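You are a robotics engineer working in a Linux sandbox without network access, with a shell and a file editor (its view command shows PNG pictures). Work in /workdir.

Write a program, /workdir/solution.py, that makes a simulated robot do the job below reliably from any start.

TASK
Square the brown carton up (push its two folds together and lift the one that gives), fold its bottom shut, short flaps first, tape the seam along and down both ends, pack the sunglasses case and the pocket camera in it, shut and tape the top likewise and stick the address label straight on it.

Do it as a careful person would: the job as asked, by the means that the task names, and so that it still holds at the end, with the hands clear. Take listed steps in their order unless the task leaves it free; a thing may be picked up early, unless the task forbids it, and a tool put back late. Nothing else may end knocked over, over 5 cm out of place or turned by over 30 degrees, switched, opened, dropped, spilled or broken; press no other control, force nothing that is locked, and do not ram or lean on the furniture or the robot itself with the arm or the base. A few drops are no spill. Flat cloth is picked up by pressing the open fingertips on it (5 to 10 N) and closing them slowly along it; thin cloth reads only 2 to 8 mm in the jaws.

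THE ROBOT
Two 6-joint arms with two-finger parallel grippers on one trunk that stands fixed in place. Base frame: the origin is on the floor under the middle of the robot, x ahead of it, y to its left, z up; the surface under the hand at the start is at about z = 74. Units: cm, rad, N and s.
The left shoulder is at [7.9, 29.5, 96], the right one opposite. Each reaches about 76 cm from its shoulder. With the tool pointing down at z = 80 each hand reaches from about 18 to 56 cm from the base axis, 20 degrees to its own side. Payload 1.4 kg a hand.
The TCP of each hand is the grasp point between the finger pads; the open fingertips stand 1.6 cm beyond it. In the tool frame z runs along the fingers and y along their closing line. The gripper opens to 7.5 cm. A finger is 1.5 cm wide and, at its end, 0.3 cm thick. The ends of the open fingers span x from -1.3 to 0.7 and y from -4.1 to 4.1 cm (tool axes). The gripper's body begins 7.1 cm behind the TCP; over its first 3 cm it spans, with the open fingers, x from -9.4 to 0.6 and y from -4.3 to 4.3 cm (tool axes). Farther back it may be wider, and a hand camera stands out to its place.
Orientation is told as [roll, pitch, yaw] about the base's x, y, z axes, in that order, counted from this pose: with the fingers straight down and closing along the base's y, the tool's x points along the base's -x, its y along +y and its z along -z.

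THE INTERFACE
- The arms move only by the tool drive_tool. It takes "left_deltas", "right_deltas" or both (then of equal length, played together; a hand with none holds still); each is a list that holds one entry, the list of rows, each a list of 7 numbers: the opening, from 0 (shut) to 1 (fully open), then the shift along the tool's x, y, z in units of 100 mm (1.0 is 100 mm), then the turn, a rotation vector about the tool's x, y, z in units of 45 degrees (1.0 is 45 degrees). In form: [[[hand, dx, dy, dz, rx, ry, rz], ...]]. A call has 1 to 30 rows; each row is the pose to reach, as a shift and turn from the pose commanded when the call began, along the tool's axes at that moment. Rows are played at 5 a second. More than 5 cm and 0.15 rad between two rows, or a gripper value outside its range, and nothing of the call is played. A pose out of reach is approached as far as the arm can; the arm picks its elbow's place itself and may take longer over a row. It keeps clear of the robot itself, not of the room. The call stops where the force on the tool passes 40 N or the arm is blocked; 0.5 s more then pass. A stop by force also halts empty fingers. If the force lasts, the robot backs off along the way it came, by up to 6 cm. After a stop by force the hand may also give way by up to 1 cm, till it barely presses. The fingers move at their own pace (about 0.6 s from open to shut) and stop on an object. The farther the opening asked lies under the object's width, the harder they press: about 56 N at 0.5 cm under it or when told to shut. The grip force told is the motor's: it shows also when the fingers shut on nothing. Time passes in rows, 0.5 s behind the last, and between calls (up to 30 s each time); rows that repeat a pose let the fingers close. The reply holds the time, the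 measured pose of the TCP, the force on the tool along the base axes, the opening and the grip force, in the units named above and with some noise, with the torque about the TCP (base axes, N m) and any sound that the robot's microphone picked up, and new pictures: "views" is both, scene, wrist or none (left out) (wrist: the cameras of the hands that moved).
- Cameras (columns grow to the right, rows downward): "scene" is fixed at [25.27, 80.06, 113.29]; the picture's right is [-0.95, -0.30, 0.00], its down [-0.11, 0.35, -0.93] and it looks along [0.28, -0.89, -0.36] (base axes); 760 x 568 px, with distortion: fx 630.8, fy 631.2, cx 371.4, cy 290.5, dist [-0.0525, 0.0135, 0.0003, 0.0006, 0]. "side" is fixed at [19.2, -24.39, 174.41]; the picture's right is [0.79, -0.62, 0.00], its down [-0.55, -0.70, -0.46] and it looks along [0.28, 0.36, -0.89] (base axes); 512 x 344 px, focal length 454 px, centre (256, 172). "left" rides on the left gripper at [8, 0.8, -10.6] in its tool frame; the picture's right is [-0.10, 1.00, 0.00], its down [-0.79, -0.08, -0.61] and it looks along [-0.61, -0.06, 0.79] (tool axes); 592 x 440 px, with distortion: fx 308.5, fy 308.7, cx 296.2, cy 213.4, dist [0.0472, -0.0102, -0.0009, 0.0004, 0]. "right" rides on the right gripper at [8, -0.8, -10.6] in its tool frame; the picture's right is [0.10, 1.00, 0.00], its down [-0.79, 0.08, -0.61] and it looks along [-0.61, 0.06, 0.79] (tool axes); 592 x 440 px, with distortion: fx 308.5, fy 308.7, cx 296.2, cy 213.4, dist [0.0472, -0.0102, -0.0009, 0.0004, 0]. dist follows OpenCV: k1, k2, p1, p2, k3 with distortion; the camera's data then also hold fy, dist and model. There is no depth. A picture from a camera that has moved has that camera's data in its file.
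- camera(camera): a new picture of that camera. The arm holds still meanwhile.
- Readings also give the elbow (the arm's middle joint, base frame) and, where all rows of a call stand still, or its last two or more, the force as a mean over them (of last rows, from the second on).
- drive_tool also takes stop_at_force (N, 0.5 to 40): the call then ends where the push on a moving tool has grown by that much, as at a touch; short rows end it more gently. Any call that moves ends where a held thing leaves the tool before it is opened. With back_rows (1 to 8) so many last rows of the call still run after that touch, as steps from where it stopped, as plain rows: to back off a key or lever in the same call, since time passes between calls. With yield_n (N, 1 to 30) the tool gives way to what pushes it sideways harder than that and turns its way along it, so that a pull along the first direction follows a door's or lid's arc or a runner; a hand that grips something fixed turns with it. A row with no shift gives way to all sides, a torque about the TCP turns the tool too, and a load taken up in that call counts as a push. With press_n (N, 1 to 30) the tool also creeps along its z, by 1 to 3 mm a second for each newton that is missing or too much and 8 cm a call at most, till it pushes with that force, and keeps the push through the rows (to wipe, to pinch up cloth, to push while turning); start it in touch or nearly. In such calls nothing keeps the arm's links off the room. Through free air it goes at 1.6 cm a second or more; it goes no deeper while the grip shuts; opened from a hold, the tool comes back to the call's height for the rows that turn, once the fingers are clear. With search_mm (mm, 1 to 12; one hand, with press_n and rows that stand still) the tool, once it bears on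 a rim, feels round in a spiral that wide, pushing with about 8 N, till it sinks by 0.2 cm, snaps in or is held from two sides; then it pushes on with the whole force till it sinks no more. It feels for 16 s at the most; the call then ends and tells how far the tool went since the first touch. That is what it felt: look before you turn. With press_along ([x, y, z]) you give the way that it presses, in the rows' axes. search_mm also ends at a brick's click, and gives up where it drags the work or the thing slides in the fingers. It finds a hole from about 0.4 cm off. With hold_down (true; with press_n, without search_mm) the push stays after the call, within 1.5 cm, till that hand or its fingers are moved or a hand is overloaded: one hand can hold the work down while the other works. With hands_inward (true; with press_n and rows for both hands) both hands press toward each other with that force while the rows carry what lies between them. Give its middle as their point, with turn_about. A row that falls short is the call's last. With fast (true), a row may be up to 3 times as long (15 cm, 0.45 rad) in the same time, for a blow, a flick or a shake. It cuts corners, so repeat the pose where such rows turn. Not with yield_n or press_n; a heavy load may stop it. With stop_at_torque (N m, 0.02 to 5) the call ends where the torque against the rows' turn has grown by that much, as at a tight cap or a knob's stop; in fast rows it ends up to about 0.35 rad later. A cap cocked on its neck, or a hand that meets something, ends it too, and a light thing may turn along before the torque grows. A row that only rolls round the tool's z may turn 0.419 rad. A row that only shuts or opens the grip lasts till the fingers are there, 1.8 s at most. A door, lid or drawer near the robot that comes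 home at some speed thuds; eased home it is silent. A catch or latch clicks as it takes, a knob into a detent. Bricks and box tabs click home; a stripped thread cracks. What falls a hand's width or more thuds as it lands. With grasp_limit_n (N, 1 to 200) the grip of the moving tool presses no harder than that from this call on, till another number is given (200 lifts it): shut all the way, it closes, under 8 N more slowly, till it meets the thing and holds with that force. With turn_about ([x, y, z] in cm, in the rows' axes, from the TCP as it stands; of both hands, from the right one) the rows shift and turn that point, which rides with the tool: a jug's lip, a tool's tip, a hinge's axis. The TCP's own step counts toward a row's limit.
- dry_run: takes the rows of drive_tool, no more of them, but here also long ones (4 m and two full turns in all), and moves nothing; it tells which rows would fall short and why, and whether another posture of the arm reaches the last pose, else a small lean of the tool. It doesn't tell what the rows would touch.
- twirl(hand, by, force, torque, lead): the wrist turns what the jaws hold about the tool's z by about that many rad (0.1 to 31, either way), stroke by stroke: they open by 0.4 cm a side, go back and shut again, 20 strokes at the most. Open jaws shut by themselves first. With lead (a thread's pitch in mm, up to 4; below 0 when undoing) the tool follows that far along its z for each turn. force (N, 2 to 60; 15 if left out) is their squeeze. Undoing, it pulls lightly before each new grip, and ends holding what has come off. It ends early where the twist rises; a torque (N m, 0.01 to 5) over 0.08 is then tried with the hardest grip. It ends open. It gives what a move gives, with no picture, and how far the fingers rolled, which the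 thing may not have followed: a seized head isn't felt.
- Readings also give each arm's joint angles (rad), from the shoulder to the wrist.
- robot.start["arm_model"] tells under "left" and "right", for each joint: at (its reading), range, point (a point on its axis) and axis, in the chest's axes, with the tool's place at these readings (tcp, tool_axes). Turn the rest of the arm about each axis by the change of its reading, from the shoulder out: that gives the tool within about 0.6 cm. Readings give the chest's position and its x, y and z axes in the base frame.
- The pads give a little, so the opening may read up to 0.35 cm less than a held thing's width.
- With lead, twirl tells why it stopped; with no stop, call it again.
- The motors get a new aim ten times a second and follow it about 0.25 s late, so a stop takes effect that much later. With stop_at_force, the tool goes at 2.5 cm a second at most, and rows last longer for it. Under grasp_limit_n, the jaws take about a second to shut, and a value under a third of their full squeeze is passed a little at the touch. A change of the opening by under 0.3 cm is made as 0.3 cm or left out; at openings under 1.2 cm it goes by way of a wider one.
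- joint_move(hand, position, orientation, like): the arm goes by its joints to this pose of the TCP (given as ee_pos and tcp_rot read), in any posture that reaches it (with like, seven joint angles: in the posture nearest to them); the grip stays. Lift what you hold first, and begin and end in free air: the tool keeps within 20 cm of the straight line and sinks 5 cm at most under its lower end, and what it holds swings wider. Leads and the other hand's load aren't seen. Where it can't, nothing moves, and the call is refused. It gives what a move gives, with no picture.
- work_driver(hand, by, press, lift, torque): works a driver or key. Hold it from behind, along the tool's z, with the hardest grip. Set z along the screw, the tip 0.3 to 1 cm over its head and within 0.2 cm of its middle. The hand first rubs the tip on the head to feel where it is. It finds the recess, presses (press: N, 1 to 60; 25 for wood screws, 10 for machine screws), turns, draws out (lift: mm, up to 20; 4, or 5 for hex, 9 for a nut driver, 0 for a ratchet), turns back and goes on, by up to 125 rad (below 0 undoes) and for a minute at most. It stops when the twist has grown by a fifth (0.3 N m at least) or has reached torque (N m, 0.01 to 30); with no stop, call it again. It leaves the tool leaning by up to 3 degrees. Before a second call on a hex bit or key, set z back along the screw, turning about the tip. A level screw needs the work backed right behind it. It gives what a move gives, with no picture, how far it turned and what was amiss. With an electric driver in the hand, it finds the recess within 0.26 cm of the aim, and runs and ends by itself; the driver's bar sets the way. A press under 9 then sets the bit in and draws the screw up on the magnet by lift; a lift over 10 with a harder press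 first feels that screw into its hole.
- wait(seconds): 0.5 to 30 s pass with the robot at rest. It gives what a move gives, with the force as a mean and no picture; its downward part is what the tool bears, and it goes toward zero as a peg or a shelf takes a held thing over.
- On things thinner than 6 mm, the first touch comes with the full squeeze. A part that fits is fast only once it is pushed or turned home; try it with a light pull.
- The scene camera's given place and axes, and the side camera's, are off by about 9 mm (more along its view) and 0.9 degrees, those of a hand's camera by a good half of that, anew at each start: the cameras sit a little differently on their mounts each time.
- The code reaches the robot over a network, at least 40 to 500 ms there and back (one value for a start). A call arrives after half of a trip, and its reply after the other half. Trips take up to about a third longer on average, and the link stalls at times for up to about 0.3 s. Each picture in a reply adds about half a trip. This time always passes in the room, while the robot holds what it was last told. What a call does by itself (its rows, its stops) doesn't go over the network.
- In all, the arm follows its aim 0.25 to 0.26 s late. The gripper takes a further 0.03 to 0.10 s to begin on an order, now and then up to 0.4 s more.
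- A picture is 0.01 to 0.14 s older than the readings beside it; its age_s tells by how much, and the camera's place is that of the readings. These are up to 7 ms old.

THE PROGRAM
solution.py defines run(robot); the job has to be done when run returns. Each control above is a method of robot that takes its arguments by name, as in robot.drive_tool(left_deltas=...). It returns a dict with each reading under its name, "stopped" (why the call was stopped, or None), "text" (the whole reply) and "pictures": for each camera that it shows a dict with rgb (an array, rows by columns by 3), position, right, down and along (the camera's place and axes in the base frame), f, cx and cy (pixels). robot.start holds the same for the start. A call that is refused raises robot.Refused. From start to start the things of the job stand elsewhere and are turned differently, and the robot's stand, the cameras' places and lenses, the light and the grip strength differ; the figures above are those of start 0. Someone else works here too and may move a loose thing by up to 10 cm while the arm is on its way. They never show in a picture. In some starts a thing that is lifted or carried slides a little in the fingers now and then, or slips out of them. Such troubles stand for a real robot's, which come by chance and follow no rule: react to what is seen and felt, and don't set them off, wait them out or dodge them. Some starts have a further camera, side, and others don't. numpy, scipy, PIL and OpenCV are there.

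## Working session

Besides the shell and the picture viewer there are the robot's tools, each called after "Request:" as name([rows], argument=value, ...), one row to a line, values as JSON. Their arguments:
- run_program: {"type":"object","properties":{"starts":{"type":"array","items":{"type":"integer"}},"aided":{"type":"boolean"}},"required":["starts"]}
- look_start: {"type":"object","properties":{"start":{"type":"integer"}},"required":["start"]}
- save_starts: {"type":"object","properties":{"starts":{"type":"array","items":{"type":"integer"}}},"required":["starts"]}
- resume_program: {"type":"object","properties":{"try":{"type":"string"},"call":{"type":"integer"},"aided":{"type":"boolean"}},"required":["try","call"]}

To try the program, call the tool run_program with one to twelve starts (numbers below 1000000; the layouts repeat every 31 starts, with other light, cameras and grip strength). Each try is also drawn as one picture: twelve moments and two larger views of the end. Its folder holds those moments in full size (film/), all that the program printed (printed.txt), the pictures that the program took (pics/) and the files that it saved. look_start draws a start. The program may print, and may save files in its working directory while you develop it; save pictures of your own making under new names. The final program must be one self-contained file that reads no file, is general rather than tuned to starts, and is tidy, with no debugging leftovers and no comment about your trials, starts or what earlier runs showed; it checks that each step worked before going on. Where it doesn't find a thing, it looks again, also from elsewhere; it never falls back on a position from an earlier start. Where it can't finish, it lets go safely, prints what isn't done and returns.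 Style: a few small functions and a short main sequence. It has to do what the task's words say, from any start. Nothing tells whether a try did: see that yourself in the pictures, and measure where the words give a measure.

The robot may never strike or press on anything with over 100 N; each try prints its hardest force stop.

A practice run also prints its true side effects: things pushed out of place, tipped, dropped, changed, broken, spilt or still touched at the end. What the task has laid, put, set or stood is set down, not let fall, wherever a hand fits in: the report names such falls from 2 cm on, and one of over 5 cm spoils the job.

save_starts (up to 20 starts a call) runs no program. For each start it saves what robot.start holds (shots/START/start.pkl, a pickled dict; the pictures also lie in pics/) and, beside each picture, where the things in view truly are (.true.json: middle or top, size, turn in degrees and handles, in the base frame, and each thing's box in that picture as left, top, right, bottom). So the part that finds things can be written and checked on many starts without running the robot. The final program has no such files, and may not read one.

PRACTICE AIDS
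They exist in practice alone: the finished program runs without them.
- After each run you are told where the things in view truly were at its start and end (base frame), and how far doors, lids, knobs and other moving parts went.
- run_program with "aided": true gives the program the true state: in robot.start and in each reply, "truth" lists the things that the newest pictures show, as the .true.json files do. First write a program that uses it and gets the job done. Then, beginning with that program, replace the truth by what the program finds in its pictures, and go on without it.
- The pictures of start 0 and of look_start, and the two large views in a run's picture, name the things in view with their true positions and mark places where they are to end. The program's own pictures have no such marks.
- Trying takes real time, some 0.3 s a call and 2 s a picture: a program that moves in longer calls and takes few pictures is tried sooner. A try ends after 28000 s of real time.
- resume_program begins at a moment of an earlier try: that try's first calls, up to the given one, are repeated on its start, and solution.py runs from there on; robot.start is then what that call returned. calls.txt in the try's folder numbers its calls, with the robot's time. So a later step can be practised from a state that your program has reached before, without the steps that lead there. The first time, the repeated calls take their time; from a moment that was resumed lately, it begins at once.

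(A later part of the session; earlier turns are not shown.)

```bash
cd /workdir && cat src/c_steps.py
```

```text
# ---------------------------------------------------------------- making up the carton

def rest_way(hand, swing=-40, lean=22):
    """Where a hand waits: swung in, with its camera on the work, or swung out of the other's way."""
    azimuth = swing * hand.side
    return Way(shoulder(hand.side) + turn(Z, azimuth) @ vec(22, 0, 2 + 0.4 * lean), tool(azimuth, lean), WIDE)


def resting(hand):
    return norm(hand.way.p - rest_way(hand).p) < 1


def above(hand, way, height):
    """A way raised to a height, and leaning out or in as far as the arm's reach needs there."""
    way = way.shifted(max(0, height - way.p[2]) * Z).pushing(ZERO)
    axis = np.cross(unit((way.p - shoulder(hand.side)) * (1, 1, 0)), Z)
    options = [(way._replace(R=turn(axis, angle) @ way.R),) for angle in sorted(range(-40, 70, 5), key=abs)]
    return easiest(options, lambda raised: hand.ease([raised]))[0]


def withdraw(job, *hands, height=103):
    job.rig.move({hand: above(hand, hand.way, height) for hand in hands})
    job.rig.travel({hand: rest_way(hand) for hand in job.rig.hands if hand in hands or hand.aside})
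    for hand in job.rig.hands:
        hand.aside = False


def approach(job, goals, height=103):
    """Bring hands over their goals and down to them, a resting hand making room."""
    plans = {hand: above(hand, way, height) for hand, way in goals.items()}
    for hand in job.rig.hands:
        hand.aside = hand not in goals and (hand.aside or resting(hand))
        if hand.aside:
            plans[hand] = rest_way(hand, 15)
    job.rig.travel(plans)
    job.rig.move(goals, hold=1, steer=0.8)


def fold_ways(job, flat):
    """Each hand's shut fingertips on the table at its fold, leaning so as to clear what stands beside it."""
    def way(hand, x, lean, out):
        fold = LONG / 2 if hand.side > 0 else -LONG / 2 - SHORT
        return Way(flat.at(x, fold), flat.R @ turn(Y, -out) @ turn(X, -hand.side * lean) @ DOWN, 0)

    def best(hand, x):
        def ease(lean, out):
            low = way(hand, x, lean, out)
            high = low.shifted(flat.R @ vec(0, 7, 13)) if hand.side < 0 else low
            return hand.ease([low.shifted(0.7 * hand.side * flat.R[:, 1]), high], job.blocks())
        option = easiest([(lean, out) for lean in (19, 14) for out in (10, 20, 30, 38)], ease)
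        return ease(*option), way(hand, x, *option)
    places = (-1, -3, 1, -4.5, 3, -7, -9)
    left, right = ({x: best(hand, x) for x in places} for hand in job.rig.hands)
    pairs = [(a, b) for b in places[:5] for a in places if abs(a - b) <= 4.5]
    a, b = easiest(sorted(pairs, key=lambda pair: abs(pair[0] - pair[1])), lambda a, b: min(left[a][0], right[b][0]))
    return {job.rig.left: left[a][1], job.rig.right: right[b][1]}


def meet_folds(job, flat, height):
    """Feel for the table, then close in on the folds with the right fingertip level with its crease."""
    rig, left, right = job.rig, job.rig.left, job.rig.right
    across, ways = flat.R[:, 1], fold_ways(job, flat)
    beside = {hand: way.shifted(0.9 * hand.side * across) for hand, way in ways.items()}
    approach(job, {hand: way.shifted(2.5 * Z) for hand, way in beside.items()}, 92)
    rig.move({hand: way.shifted(-0.9 * Z) for hand, way in beside.items()}, step=1, hold=2)
    ways = {hand: way.shifted((hand.p[2] - TABLE) * Z) for hand, way in ways.items()}
    for ahead in (-0.9, -0.6, -0.3, 0, 0.3):
        rig.move({left: ways[left].shifted(-ahead * across).pushing(-2 * across - 4 * Z),
                  right: ways[right].shifted(ahead * across + height * Z).pushing(across)}, step=0.4, hold=1)
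        right.bias = right.bias + 0.9 * right.miss()
    return ways[left]._replace(p=left.p), ways[right]._replace(p=right.p)


def open_fold(job, flat, height, force):
    """Push the folds together and lift the right one. Tells "open", "locked" or "slipped"."""
    rig, left, right = job.rig, job.rig.left, job.rig.right
    low, fold = meet_folds(job, flat, height)

    def push(angle, newtons, slide=0.0):
        top = fold.shifted(flat.R @ vec(0, 13.3 - 13.3 * cosd(angle) - slide, 13.3 * max(0, sind(angle) - 0.035)))
        foot = low.shifted(flat.R @ vec(0, -slide, min(slide, 1)))
        line = newtons * unit(top.p - foot.p)
        rig.move({left: foot.pushing(line * (1, 1, 0) - (0 if slide else 4) * Z), right: top.pushing(-line)}, step=0.7, hold=1)
        job.note("push", angle, newtons, norm(left.p - right.p))
        return norm(left.p - right.p)
    span = push(0, 7)
    outcome = "slipped"
    if span > norm(low.p - fold.p) - 2.5 and all(push(13, newtons) > span - 3 for newtons in (8, 14, force)):
        push(20, 13), push(28, 11)
        outcome = "open" if push(40, 7) < span - 1.0 else "locked"
    if outcome == "open":
        for angle, newtons, slide in ((52, 6, 0), (66, 4, 0), (72, 4, 1), (80, 3, 5), (88, 3, 10)):
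            push(angle, newtons, slide)
    else:
        push(4, 3)
        rig.move({hand: hand.way.pushing(ZERO).shifted(3 * Z + 0.5 * hand.side * flat.R[:, 1]) for hand in rig.hands})
        withdraw(job, left, right)
    return outcome


def crease_walls(job, flat):
    """Bend the opened walls past square, so that they spring back to it."""
    rig, left, right = job.rig, job.rig.left, job.rig.right
    tube = flat.moved(y=flat.local(left.p)[1] - LONG / 2 - 0.3)
    x = tube.local(right.p)[0]
    feet = [(Way(left.way.p, flat.R @ turn(Y, -out) @ turn(X, -48) @ DOWN, 0, -3 * flat.R[:, 1]),) for out in (0, 10, 20)]
    foot, = easiest(feet, lambda way: left.ease([way]))
    R = turn(flat.R[:, 0], 12) @ right.way.R

    def wall(angle, force):
        slope = turn(X, -angle)
        return Way(tube.at(x, -LONG / 2, BOARD) + tube.R @ slope @ vec(0, -12.5, -0.4), R, 0, force * tube.R @ slope @ Z)
    left.move(foot)
    for angle in (100, 112, 125, 135):
        right.move(wall(angle, 4), step=1, hold=1, steer=0.5)
        job.note("crease", angle)
    right.move(wall(138, 6))
    rig.call("wait", seconds=20)
    job.note("crease", 138)
    rig.move({right: [wall(120, 0), wall(100, 0), wall(80, 0).shifted(tube.R @ vec(0, -1.5, 2))],
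              left: [foot, foot, foot.pushing(ZERO).shifted(tube.R @ vec(0, 3, 2))]}, step=1.5)
    left.move(above(left, left.way.shifted(tube.R @ vec(0, 2, 0)), 88))
    withdraw(job, left, right)
    return tube


def square_up(job):
    height, force = 0.5, 20
    for _ in range(6):
        flat = job.find_flat()
        outcome = open_fold(job, flat, height, force)
        job.note(outcome)
        if outcome == "open":
            job.carton = crease_walls(job, flat)
            return
        height, force = (height + 0.2, min(force + 2, 24)) if outcome == "locked" else (height - 0.25, force)
    raise Trouble("the carton's fold did not give")


def flap_grip(spot, lean, along=0.0, tilt=90.0):
    """The far long flap of an upright carton (tilt 90), or the upper one of a lying carton (0), in the jaws."""
    R = spot.R @ turn(Y, tilt - 90)
    return Way(spot.p + R @ vec(SHORT / 2 + BOARD / 2, along, HIGH / 2 + FLAP - 3), R @ tool(90, lean))


def stand_up(job, spot, foot):
    """Take the lying carton by its upper flap and stand it on a spot. foot: its lower end's length."""
    hand, tube = job.rig.right, job.find_lying()
    middle = tube.moved(z=SHORT / 2 + BOARD)

    def path(lean, along, first):
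        ways = [flap_grip(middle, lean, along, 0)._replace(R=flap_grip(middle, lean, along, first).R)]
        for tilt in np.linspace(first, 90, 5):
            share = (tilt - first) / (90 - first)
            x, y, _ = tube.p + share * (spot.p - tube.p)
            z = TABLE + (HIGH / 2 + foot) * sind(tilt) + (SHORT / 2 + BOARD) * cosd(tilt) + 2 * min(1, 4 * share)
            ways.append(flap_grip(level(x, y, z, tube.yaw + share * (spot.yaw - tube.yaw)), lean, along, tilt))
        ways[1] = ways[1]._replace(p=ways[0].p + 3.5 * Z)
        return [ways[0].shifted(-5 * ways[0].R[:, 2])] + ways
    options = [(lean, along, first) for first in (15, 25, 35) for lean in (40, 30, 50, 60) for along in (0, -3, 3)]
    before, start, lifted, *ways = path(*easiest(options, lambda *option: hand.ease(path(*option), [DECK])))
    approach(job, {hand: before.jaws(5.5)})
    hand.move(start, step=2, hold=1)
    job.note("at flap")
    hand.move(start.jaws(1.8), lifted.jaws(0), step=1, hold=3, grasp_limit_n=25)
    job.note("pinched")
    hand.move(*ways, step=2.5, hold=1, steer=0.8)
    job.note("upright")
    hand.move(ways[-1].shifted(-2.3 * Z), step=1, hold=1)
    hand.set_jaws(3)
    hand.move(hand.way.shifted(-5 * hand.way.R[:, 2]))
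    withdraw(job, hand)
    job.carton = spot.moved(z=foot + HIGH)


def bend_short_flap(job, end, start, goal):
    """Pinch a short flap and bend it. Inward it ends between the long ones, which keeps the carton square."""
    box, sense = job.find_upright(), np.sign(goal)

    def way(angle, reach, lean, out):
        hinge = box.at(0, end * LONG / 2)
        return Way(hinge + box.R @ turn(X, end * angle) @ vec(-1.5, 0, reach), box.R @ turn(X, end * lean) @ tool(0, out))

    def path(out):
        first = start + 15 * sense
        bends = [(angle, 4.5, angle) for angle in (*np.linspace(first, goal, 5)[1:], 0.57 * goal)]
        return [way(*w, out) for w in ((start, 10, first + 7 * sense), (start, 4.5, first), (start + 12 * sense, 4.5, first), *bends, (0.54 * goal, 11, 0.54 * goal))]
    hands = job.rig.hands[::-int(end * np.sign(start + goal))]
    hand, out = easiest([(hand, out) for out in (28, 20, 36, 10) for hand in hands], lambda hand, out: hand.ease(path(out), job.blocks()))
    over, down, pinch, *bend, back, free = path(out)
    approach(job, {hand: over.jaws(4.5)})
    hand.move(down, step=2, hold=1)
    hand.move(pinch.jaws(0), hold=3, grasp_limit_n=20)
    job.note("pinched", hand.name, out)
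    hand.move(*bend, hold=1)
    job.note("bent")
    hand.move(back)
    hand.set_jaws(3)
    hand.move(free)
    withdraw(job, hand)


def on_flap(hinge, inward, angle, reach, force, gap=0.6):
    """The point on the outer face of a flap that is folded by an angle, and a push against it there."""
    along, outward = cosd(angle) * Z + sind(angle) * inward, sind(angle) * Z - cosd(angle) * inward
    return hinge + reach * along + gap * outward, -force * outward


def push_flaps(job, steps):
    """Fold two facing flaps in step, pushing harder on one that lags, and give the creases time to set."""
    rig = job.rig
    extra = dict.fromkeys(rig.hands, 0.0)
    for plans in steps + steps[-1:] * 2:
        rig.move({hand: way.pushing(way.push + extra[hand] * unit(way.push)) for hand, way in plans.items()}, step=1, steer=0.4)
        extra = {hand: np.clip(extra[hand] + 2 * (hand.lag() - 0.3), -2, 6) for hand in rig.hands}
        job.note("flaps", *extra.values())
    rig.call("wait", seconds=30)
    job.note("pressed")


def fold_short_flaps(job):
    for end in (1, -1):
        bend_short_flap(job, end, 0, 62)
    rig, box = job.rig, job.find_upright()

    def ways(angle, reach, force, gap=0.6, lean=None):
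        plans = {}
        for hand in rig.hands:
            p, push = on_flap(box.at(0, hand.side * LONG / 2), -hand.side * box.R[:, 1], angle, reach, force, gap)
            plans[hand] = Way(p, box.R @ tool(-90 * hand.side, lean or 48 - angle / 10), 4.5, push)
        return plans
    approach(job, ways(10, 5.5, 0, 3.5))
    push_flaps(job, [ways(angle, np.interp(angle, (40, 100), (5.5, 4.8)), 2.5 + angle / 50) for angle in (20, 40, 60, 80, 100, 115, 130)] + [ways(140, 4.8, 8)])
    for plans in (ways(100, 4.8, 0, lean=34), ways(45, 4.8, 0, 2, 34), ways(10, 9, 0, 2, 34)):
        rig.move(plans, step=1.5)
    withdraw(job, *rig.hands)


def drag_to(job, spot, near_enough=1.5):
    """Slide the open carton to a spot by one of its long flaps."""
    hand, box = job.rig.right, job.find_upright()
    goal = spot.moved(z=box.p[2] - TABLE)
    if norm(goal.p - box.p) < near_enough and abs(goal.yaw - box.yaw) < 7:
        return

    def path(back, lean):
        start, end = (flap_grip(frame.moved(-back, 0, -HIGH / 2), lean, -2) for frame in (box, goal))
        return [start.shifted(5 * Z), start, end.shifted(0.2 * Z), end.shifted(5 * Z)]
    options = itertools.product((0, SHORT + BOARD), (35, 45, 55, 25, 15))
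    over, start, end, free = path(*easiest(options, lambda *option: hand.ease(path(*option), [DECK])))
    approach(job, {hand: over.jaws(5)})
    hand.move(start, step=2, hold=1)
    hand.set_jaws(0, grasp_limit_n=20)
    hand.move(end, step=2, hold=1)
    hand.set_jaws(3.5)
    hand.move(free)
    withdraw(job, hand)
    job.carton = goal


def fold_long_flaps(job):
    rig, box = job.rig, job.find_upright()
    axes = {rig.left: box.R @ tool(0, 50), rig.right: box.R @ tool(125, 50, -20)}

    def ways(angle, reach, force, gap=0.6):
        plans = {}
        for hand in rig.hands:
            hinge = box.at(-hand.side * SHORT / 2, hand.side * np.interp(angle, (68, 92), (0, 1.5)), BOARD / 2)
            p, push = on_flap(hinge, hand.side * box.R[:, 0], angle, reach, force, gap)
            plans[hand] = Way(p, axes[hand], 0, push)
        return plans
    approach(job, ways(0, 5.7, 0, 3.5))
    push_flaps(job, [ways(angle, 5.7, min(8, 3 + angle / 8)) for angle in (5, 20, 32, 44, 56, 68, 80)] + [ways(92, 5.7, 11)])
    for plans in (ways(70, 5.7, 2), ways(50, 6, 0, 1), ways(40, 8, 0, 3)):
        rig.move(plans, step=1.5)
    withdraw(job, *rig.hands)



def on_short_wall(hand, middle, R, force=0.0, gap=0.0):
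    inward = -hand.side * middle.R[:, 1]
    return Way(middle.p - (LONG / 2 + BOARD + gap) * inward, R, 0, force * inward)


def carry_between(job, places, axes, force):
    """Clamp the carton's short walls between two fingertips and take the point midway through the places."""
    rig, gap = job.rig, 0.0

    def held(k, **options):
        return {hand: on_short_wall(hand, places[k], axes[hand][k], **options) for hand in rig.hands}
    approach(job, held(0, gap=2.8))
    for _ in range(2):
        rig.move(held(0, force=force, gap=gap), step=1, hold=2)
        gap += (norm(rig.left.p - rig.right.p) - norm(rig.left.way.p - rig.right.way.p)) / 2
        job.note("held", gap)
    for k in range(1, len(places)):
        rig.move(held(k, force=force, gap=gap), step=1.2, hold=1, steer=0.4)
        job.note("carried")
    rig.move(held(-1, gap=2.8), step=1)
    withdraw(job, *rig.hands)


def turn_back(job):
    """Slide the shut carton round until it faces the robot again."""
    start, end = job.find_upright().moved(z=-HIGH / 2), job.spot.at(4, 2)
    places = [level(*(start.p + share * (end - start.p))[:2], start.p[2], (1 - share) * start.yaw) for share in np.linspace(0, 1, 5)]

    def ease(hand, R):
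        return min(hand.ease([on_short_wall(hand, place, R, gap=gap) for gap in (1.5, 2.8)], [(place, CARTON), DECK]) for place in places[::4])
    axes = {hand: [max((tool(-azimuth * hand.side, lean, roll) for azimuth in (60, 75, 90, 105) for lean in (35, 45, 55) for roll in range(-90, 91, 30)),
                       key=lambda R: ease(hand, R))] * len(places) for hand in job.rig.hands}
    carry_between(job, places, axes, 3)
    job.carton = places[-1].moved(z=HIGH / 2)


def lay_on_side(job):
    """Lift the carton by its near side, so that it swings over, and lay it down with its open end toward the robot."""
    start, hands = job.find_upright().moved(-4.5, 0, -HIGH / 2 - 1), job.rig.hands
    shares, heights = (0, 0.2, 0.45, 0.75, 1, 1, 1), TABLE + vec(start.p[2] - TABLE, 13.5, 16, 18, 18.5, 14.5, 11.6)

    def plan(dx, dy):
        end = job.spot.at(dx, dy)
        places = [level(*(start.p + share * (end - start.p))[:2], z, (1 - share) * start.yaw) for share, z in zip(shares, heights)]

        def rolled(hand, lean):
            return [turn(Y, 60 * share - lean) @ turn(X, -45 * hand.side) @ DOWN for share in shares]

        def ease(hand, axes):
            return hand.ease([on_short_wall(hand, place, R, gap=2.8) for place, R in zip(places, axes)], job.blocks() + [DECK])
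        axes = {hand: easiest([(rolled(hand, lean),) for lean in (50, 60, 40, 68)], lambda axes: ease(hand, axes))[0] for hand in hands}
        return places, axes, min(ease(hand, axes[hand]) for hand in hands)
    places, axes, _ = easiest((plan(dx, dy) for dy in (3, 0, 7, 11) for dx in (7, 4, 1)), lambda places, axes, ease: ease)
    carry_between(job, places, axes, 7)
    job.carton = level(*(places[-1].p + X)[:2], TABLE, 0)
```

```bash
cd /workdir && cat src/d_taping.py src/e_packing.py src/f_label.py
```

```text
# ---------------------------------------------------------------- the tape gun

GUN_AXES = DOWN @ turn(Z, 180)    # in the hand that tapes with it


def handle_grip(gun, lean=None):
    """The grip for taping, or with a lean the one turned the other way round, for shifting the gun."""
    R = gun.R @ (GUN_AXES if lean is None else tool(0, lean))
    return Way(gun.at(*HANDLE) + R @ FINGERTIP, R, 5.5)


def grip_gun(job, grip):
    hand = job.rig.left
    approach(job, {hand: grip.shifted(7 * Z)}, 98)
    hand.move(grip, step=2, hold=1)
    hand.set_jaws(0, grasp_limit_n=200)
    job.note("gun gripped")
    hand.work_with(load=GUN_WEIGHT, load_at=grip.R.T @ (job.gun.at(1.2) - grip.p) + FINGERTIP)
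    job.gun = None


def release_gun(job, gun, grip):
    hand = job.rig.left
    hand.settle(grip.jaws(0).shifted(0.8 * Z))
    hand.work_with()
    hand.move(grip.jaws(0), step=1, hold=1)
    hand.set_jaws(5.5)
    hand.move(hand.way.shifted(7 * Z))
    job.gun = gun
    job.note("gun released")
    withdraw(job, hand)


def parking_place(job):
    """Where the gun lies between uses: turned on its board so that the hand can take it for taping."""
    home = job.gun_home

    def place(angle, nearer):
        R = turn(Z, angle)
        return Frame(home.at(*ROLL - nearer * X) - R @ ROLL, R)
    options = [(angle, nearer) for angle in (-55, -62, -70) for nearer in (6, 9, 12, 3)]
    return place(*easiest(options, lambda *option: job.rig.left.ease([handle_grip(place(*option))], [DECK])))


def shift_gun(job, goal):
    hand, gun = job.rig.left, job.find_gun()
    lean, = easiest([(10,), (20,), (30,), (40,)], lambda lean: hand.ease([handle_grip(gun, lean), handle_grip(goal, lean)]))
    grip_gun(job, handle_grip(gun, lean))
    hand.move(*(handle_grip(place, lean).jaws(0).shifted(1.2 * Z) for place in (gun, goal)), step=2)
    release_gun(job, goal, handle_grip(goal, lean))


def gun_way(box, along, height, slope, push=ZERO):
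    """The roller's middle over the seam, with the handle leading at a slope. Heights count from the shut flaps."""
    forward, up = vec(0, -cosd(slope), -sind(slope)), vec(0, -sind(slope), cosd(slope))
    R = box.R @ np.column_stack([forward, up, -X]) @ GUN_AXES
    return Way(box.at(0, along, height + 0.45), R, 0, box.R @ push)


def roll(hand, box, along, height, slope, push=ZERO):
    """Move the roller, and tell how far along the seam and how high it has got."""
    hand.move(gun_way(box, along, height, slope, push), step=1.2, hold=1, steer=0.5)
    hand.rig.job.note("roll", along, height, slope, box.local(hand.p) - 0.45 * Z)
    return box.local(hand.p)[1:] - (0, 0.45)


def roll_up_wall(hand, box):
    """Start a strip on the near wall and carry it over the edge. Tells where on the top it has got to."""
    wall = -LONG / 2 - BOARD - ROLLER_RADIUS
    hand.move(gun_way(box, 0, 4, 60), gun_way(box, wall - 2.5, 3.5, 80), gun_way(box, wall - 2.5, -4.5, 80), hold=1, steer=0.8)
    for _ in range(2):
        wall, _ = roll(hand, box, wall, -4.5, 80, 4 * Y)
    for height, force in ((-2.5, 4), (-0.8, 3), (2, 0)):
        roll(hand, box, wall, height, 80, force * Y)
    roll(hand, box, wall + 2.2, 2, 77)
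    return wall + 2.2


def roll_along_top(hand, box, start, slope):
    """Lay tape from a start until the roller drops over the far edge. Tells where that wall is."""
    _, top = roll(hand, box, start, ROLLER_RADIUS, slope, -6 * Z)
    for along in np.linspace(start, 7, int((7 - start) / 3) + 2)[1:]:
        _, last = roll(hand, box, along, top, np.interp(along, (start, 7), (slope, 40)), -6 * Z)
    for along in range(8, 16):
        wall, height = roll(hand, box, along, top, 38, -6 * Z)
        if height < last - 0.6 or MOCK and along == 11:
            return wall, last - ROLLER_RADIUS
    raise Trouble("the tape gun did not find the carton's far edge")


def roll_down_and_cut(hand, box, wall, top):
    roll(hand, box, wall + 0.3, top - 1.2, 33)
    for down in (1.5, 3, 4.8):
        wall, _ = roll(hand, box, wall, top - down, 30, -4 * Y)
    hand.rig.heard = ""
    for slope in (40, 48, 54, 60, 66):
        roll(hand, box, wall, top - 4.8, slope, -4 * Y)
        if "snap" in hand.rig.heard:
            break
    hand.move(gun_way(box, wall + 2.5, top - 4, 45), gun_way(box, wall + 2.5, 4, 45), step=2)


def hold_flaps(job, box):
    """Press both long flaps shut at the near end, a finger on each."""
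    hand = job.rig.right
    way = Way(box.at(0, -7, 0.45), box.R @ tool(90, 45), 5.6)
    approach(job, {hand: way.shifted(7 * Z)})
    for height, force in ((2.5, 8), (0.7, 13), (0.2, 18)):
        hand.move(way.shifted(height * Z).pushing(-force * Z), step=1.2, hold=1, steer=0.7)
    job.note("flaps held")


def hold_beside_seam(job, box):
    """Pin the carton to the table, out of the gun's way."""
    hand = job.rig.right
    way = Way(box.at(5.7, 0, 0.45), box.R @ tool(135, 55, -75), 0)
    hand.move(hand.way.pushing(ZERO).shifted(4 * Z), step=2)
    hand.move(way.shifted(4 * Z), hold=1, steer=0.8)
    for force in (6, 16):
        hand.move(way.pushing(-force * Z), step=1.2, hold=1, steer=0.7)
    job.note("held beside")


def tape_seam(job):
    """Tack the flaps shut with half a strip, then lay one strip from wall to wall."""
    rig, hand = job.rig, job.rig.left
    box, gun = job.find_upright(), job.find_gun()
    grip = handle_grip(gun)
    grip_gun(job, grip)
    hand.move(grip.jaws(0).shifted(10 * Z), step=2)
    hand.work_with(GUN_AXES.T @ (ROLLER - HANDLE), hand.load, hand.load_at)
    ready = gun_way(box, 14, 7, 35)
    rig.travel({hand: ready.shifted(box.R @ vec(-8, 0, 0))})
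    hold_flaps(job, box)
    hand.move(ready, gun_way(box, -1, 4, 45), hold=1, steer=0.8)
    hand.move(gun_way(box, -1, 2.5, 45), hold=1, steer=0.8)
    job.snap("right", "scene")
    roll_down_and_cut(hand, box, *roll_along_top(hand, box, -1, 45))
    hold_beside_seam(job, box)
    start = roll_up_wall(hand, box)
    job.snap("right", "scene")
    roll_down_and_cut(hand, box, *roll_along_top(hand, box, start, 75))
    rig.right.move(rig.right.way.pushing(ZERO).shifted(4 * Z), step=2)
    withdraw(job, rig.right)
    hand.move(ready.shifted(box.R @ vec(-8, 0, 0)))
    hand.work_with(FINGERTIP, hand.load, hand.load_at)
    rig.travel({hand: grip.jaws(0).shifted(10 * Z)})
    release_gun(job, gun, grip)


# ---------------------------------------------------------------- packing

PACKING_TILT = -13    # lifts the hand's camera clear of the short flap
GRIP_HEIGHT = {"case": 1.5, "camera": 0.9}    # of the fingertips over the item's underside


def item_grip(job, item, name):
    """The grip across an item that comes nearest to the hand's tilt in the carton."""
    def way(flip, lean, sideways):
        R = item.R @ turn(Y, sideways) @ tool(flip, lean)
        return Way(vec(*item.p[:2], TRAY_TOP + GRIP_HEIGHT[name] + abs(sideways) / 25) + abs(sideways) / 50 * R[:, 2], R, WIDE)

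    def ease(*option):
        grip = way(*option)
        return min(job.rig.right.joints(grip.shifted(3 * Z))[1] / 3, clearance(job.rig.right.balls(grip), job.blocks(name)) / 0.3)
    options = itertools.product((90, -90), (PACKING_TILT, -5, 3, 11, 20), (0, -8, 8, -16, 16, -24, 24, -32, 32, -40, 40))
    return way(*easiest(sorted(options, key=lambda option: 2 * option[1] + abs(option[2])), ease))


def in_carton(box, x, height, lean, grip=0.0, tilt=PACKING_TILT):
    """The fingertips over the carton's floor, with the wrist leaning back from the far wall."""
    return Way(box.at(x, 2, BOARD + height - HIGH), box.R @ turn(Y, -lean) @ tool(-90, tilt), grip)


def packing_spot(job):
    """The free place nearest to the work spot where the right hand fits down into the carton."""
    def ease(spot):
        if not job.is_free(spot, 4.5, 1.5):
            return -100
        box = spot.moved(z=HIGH + BOARD)
        ways = [in_carton(box, *way) for way in ((0.5, 1.5, 9), (0.5, 8, 8), (3.3, 1, 15), (5, 5.5, 18), (-1.2, 2.5, 6))]
        return min(job.rig.right.joints(way)[1] for way in ways) / 4
    shifts = sorted(itertools.product((0, -2, -4, -6), range(6, -12, -2), (35, 45)), key=lambda shift: norm(vec(*shift) / (1, 1, 4)))
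    return easiest([(level(*job.spot.at(dx, dy), yaw),) for dx, dy, yaw in shifts], ease)[0]


def pack(job, name, x, lean):
    """Set an item down on the carton's floor. Tells where the carton is."""
    hand, box = job.rig.right, job.find_upright()
    grip = item_grip(job, job.find_item(name), name)
    approach(job, {hand: above(hand, grip, grip.p[2] + 7)}, 98)
    hand.move(grip.shifted(3 * Z), grip, step=2, hold=1)
    hand.set_jaws(0, grasp_limit_n=30)
    job.note("gripped", job.rig.T[{"case": "sunglasses case", "camera": "pocket camera"}[name]]["centre"])
    job.packed.append(name)
    over = above(hand, in_carton(box, 0.5, 10, 8), TABLE + HIGH + FLAP + 6)
    hand.move(grip.jaws(0).shifted(3 * Z), above(hand, grip.jaws(0), over.p[2] + 1), step=2.5)
    job.rig.travel({hand: over})
    hand.settle(over)
    job.note("over")
    job.snap("right")
    height = GRIP_HEIGHT[name]
    for way in (above(hand, in_carton(box, 0.5, 10, 8), TABLE + HIGH + 4), in_carton(box, 0.7, 8, 8), in_carton(box, x, height + 4.4, lean), in_carton(box, x, height + 0.2, lean)):
        hand.move(way, step=1.5, hold=1, steer=0.3)
        job.note("down", job.rig.T[{"case": "sunglasses case", "camera": "pocket camera"}[name]]["centre"])
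    hand.set_jaws(SIZES[name][0] + 0.7)
    job.note("released", job.rig.T[{"case": "sunglasses case", "camera": "pocket camera"}[name]]["centre"])
    hand.move(in_carton(box, x, 5.5, lean, None), step=2)
    return box


def leave_carton(job, box):
    hand = job.rig.right
    way = in_carton(box, 0.5, 8, 8, 2)
    hand.move(way, above(hand, way, TABLE + HIGH + 4), above(hand, way, TABLE + HIGH + FLAP + 3), step=2)
    withdraw(job, hand)


def pack_both(job):
    """The case goes down in the middle and is slid to the near wall, the camera beside it."""
    hand = job.rig.right
    box = pack(job, "case", 0.5, 10)
    hand.move(*(in_carton(box, *way) for way in ((1.5, 5.5, 10), (4.8, 5.5, 20), (4.8, 2.5, 20), (-1.2, 2.5, 6), (-0.5, 5.5, 6))), step=1.2)
    job.note("slid", job.rig.T["sunglasses case"]["centre"])
    leave_carton(job, box)
    leave_carton(job, pack(job, "camera", 3.3, 17))


# ---------------------------------------------------------------- the label

OFF_SEAM = 2.3
PINCHED_AT, BENDS_AT, SAG = -4.4, -1.9, 14    # along the label; degrees that it hangs beyond the jaws' slope


class Pinch(NamedTuple):
    """How the jaws hold the label's end: turned from end-on toward a side, and sloping along it and across it."""
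    turned: float
    roll: float
    pitch: float
    twist: float

    def way(self, label):
        R = label.R @ turn(Y, self.pitch) @ tool(self.turned, 90 - self.twist, self.roll)
        return Way(label.at(PINCHED_AT, -2 * sind(self.turned), 0.1), R, 0)

    def hanging(self, way):
        """The label as it hangs from the jaws."""
        R = way.R @ tool(self.turned, 90, self.roll).T
        return Frame(way.p + R @ vec(BENDS_AT - PINCHED_AT, 2 * sind(self.turned), 0), R @ turn(Y, SAG)).moved(-BENDS_AT)

    def resting_on(self, label):
        """The shut jaws, as high as their slope lifts the end of a label that lies flat."""
        way = self.way(label)
        held = self.hanging(way)
        return way.shifted((label.p[2] - min(held.at(BENDS_AT, y)[2] for y in (-LABEL_WIDTH / 2, LABEL_WIDTH / 2))) * Z)


def label_plan(job, label, box):
    """The hand and pinch that bend the label least and reach both feeder and carton, the goal, and the pinch there."""
    @functools.cache
    def laying(hand, turned, roll):
        def ease(goal, pinch):
            way = pinch.resting_on(goal)
            return min(hand.joints(way.shifted(8 * Z))[1] / 8, hand.ease([way], [(box.moved(z=-HIGH / 2 - 0.3), CARTON), DECK]) / 0.7)
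        goals = [Frame(box.at(x, 0, 0.45), box.R @ turn(Z, -90 * hand.side)) for x in (OFF_SEAM, -OFF_SEAM)]
        options = [(goal, Pinch(turned, roll, pitch, twist)) for twist in (0, 10, 20, 30) for pitch in (25, 35, 15) for goal in goals]
        option = easiest(options, ease)
        return ease(*option), *option

    def ease(hand, pinch):
        way = pinch.way(label).jaws(2.5)
        reach = min(hand.joints(w)[1] for w in (way, way.shifted(-3 * way.R[:, 2]), way.shifted(3 * Z))) / 6
        return min(reach, clearance(hand.balls(way), job.blocks() + [DECK]) / 0.1, laying(hand, *pinch[:2])[0]) if reach > 0 else reach - 10

    def awkwardness(option):
        hand, pinch = option
        return np.degrees(np.arccos(abs(pinch.way(label).R[2, 1]))) + abs(pinch.turned) / 2 + 20 * (hand.side > 0)
    pinches = itertools.product(range(-105, 106, 15), (-90, 90), (15, 25, 35), (0, 10, 20, 30))
    hand, pinch = easiest(sorted(itertools.product(job.rig.hands, itertools.starmap(Pinch, pinches)), key=awkwardness), ease)
    job.note("plan", hand.name, *pinch, round(ease(hand, pinch), 1), *laying(hand, *pinch[:2])[2][2:], round(box.local(laying(hand, *pinch[:2])[1].p)[0]), round(laying(hand, *pinch[:2])[1].yaw))
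    return hand, pinch, *laying(hand, *pinch[:2])[1:]


def take_label(job, hand, pinch, label):
    way = pinch.way(label).jaws(2.5)
    before = way.shifted(-3 * way.R[:, 2])
    approach(job, {hand: before}, 96)
    hand.settle(before)
    job.snap(hand.name)
    hand.move(way, step=1, hold=1, steer=0.5)
    job.note("at label", job.lab())
    shut = pinch.resting_on(label)
    hand.move(shut.jaws(0), step=0.5, hold=4, grasp_limit_n=20)
    job.note("pinched", job.lab())
    hand.move(shut.shifted(3 * Z), above(hand, shut, 99), step=1.5)
    job.note("lifted", job.lab())


def facing_way(hand, thing, clear_of):
    """A pose whose camera looks at a flat thing as squarely as the arm allows."""
    way = functools.partial(viewing_way, thing.p)

    def ease(*option):
        return min(hand.ease([way(*option)]), gap_between(hand.balls(way(*option)), clear_of) / 5, way(*option).p[2] - 96)
    options = itertools.product(range(0, 360, 20), (30, 42, 54), (36, 30))
    return way(*easiest(sorted(options, key=lambda option: tool(*option[:2])[:, 2] @ thing.R[:, 2]), ease))


def lay_label(job, hand, pinch, goal):
    """Line the hanging label up by the other hand's camera, set its far corner down, and lower the rest."""
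    def low_corner(label):
        downhill = -np.copysign(1, label.R[2, 1]) * label.R[:, 1]
        return label.at(LABEL_LENGTH / 2) + LABEL_WIDTH / 2 * downhill, downhill
    hover = pinch.way(goal)
    hover = hover.shifted((goal.p[2] + 3 - low_corner(pinch.hanging(hover))[0][2]) * Z)
    job.rig.travel({hand: above(hand, hover, 99)})
    hand.settle(hover)
    job.rig.travel({hand.other: facing_way(hand.other, pinch.hanging(hover), hand.balls(hover))})
    label = job.find_hanging_label(hand.other, pinch.hanging(hover))
    corner, downhill = low_corner(label)
    straighten = turn(Z, heading(goal.R[:, 1]) - heading(label.R[:, 1]))
    arm, downhill = straighten @ (hover.p - corner), straighten @ downhill
    pivot = goal.at(LABEL_LENGTH / 2) + LABEL_WIDTH / 2 * unit(downhill * (1, 1, 0))
    axis = straighten @ label.R[:, 1]
    slope = np.degrees(np.arctan2(arm @ np.cross(goal.R[:, 0], axis), -arm @ goal.R[:, 0]))
    ways = [Way(pivot + turn(axis, angle - slope) @ arm, straighten @ hover.R) for angle in np.linspace(slope, 7, 5)]
    job.note("hanging", job.lab(), heading(straighten[:, 0]), slope)
    hand.settle(ways[0].shifted(2 * Z))
    for way in ways:
        hand.move(way, step=1, hold=1, steer=0.5)
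        job.note("lay", job.lab())


def dab(hand, way):
    hand.move(way.shifted(2 * Z), hold=1, steer=0.8)
    hand.move(way.pushing(-7 * Z), step=1, hold=3)


def press_label(job, holder, goal):
    """Pin the label's far end, take the jaws off it, and press it on all over."""
    hand, point = holder.other, goal.at(3.8) + 2 * holder.way.R[:, 2] @ goal.R[:, 1] * goal.R[:, 1]
    leaving = holder.way.shifted(-3 * unit(holder.way.R[:, 2] * (1, 1, 0))).jaws(1.2)

    def ease(way):
        return min(gap_between(hand.balls(way), holder.balls(holder.way)) / 3, hand.ease([way, way.shifted(4 * Z)], [DECK]))
    outward = heading(point - shoulder(hand.side))
    way, = easiest([(Way(point, tool(outward + aside, lean), 0),) for lean in (20, 35, 50) for aside in (0, 30, -30, 60, -60)], ease)
    job.rig.travel({hand: above(hand, way.shifted(-8 * way.R[:, 2]), 96)})
    dab(hand, way)
    job.note("pressed", job.lab())
    holder.set_jaws(1.2)
    holder.move(leaving, step=0.7, hold=1)
    job.note("let go", job.lab())
    holder.move(above(holder, leaving.shifted(-3 * leaving.R[:, 2]), 97))
    job.rig.travel({holder: rest_way(holder, 15)})
    holder.aside = True
    for along, across in itertools.product((3.8, 0, -3.8), (-2.2, 2.2)):
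        hand.move(hand.way.pushing(ZERO).shifted(2 * Z))
        dab(hand, way._replace(p=goal.at(along, across)))
    job.note("dabbed", job.lab())
    hand.move(hand.way.pushing(ZERO).shifted(2 * Z))
    withdraw(job, hand)


def stick_label(job):
    label, box = job.find_label(), job.find_upright()
    hand, taking, goal, laying = label_plan(job, label, box)
    take_label(job, hand, taking, label)
    lay_label(job, hand, laying, goal)
    press_label(job, hand, goal)
```

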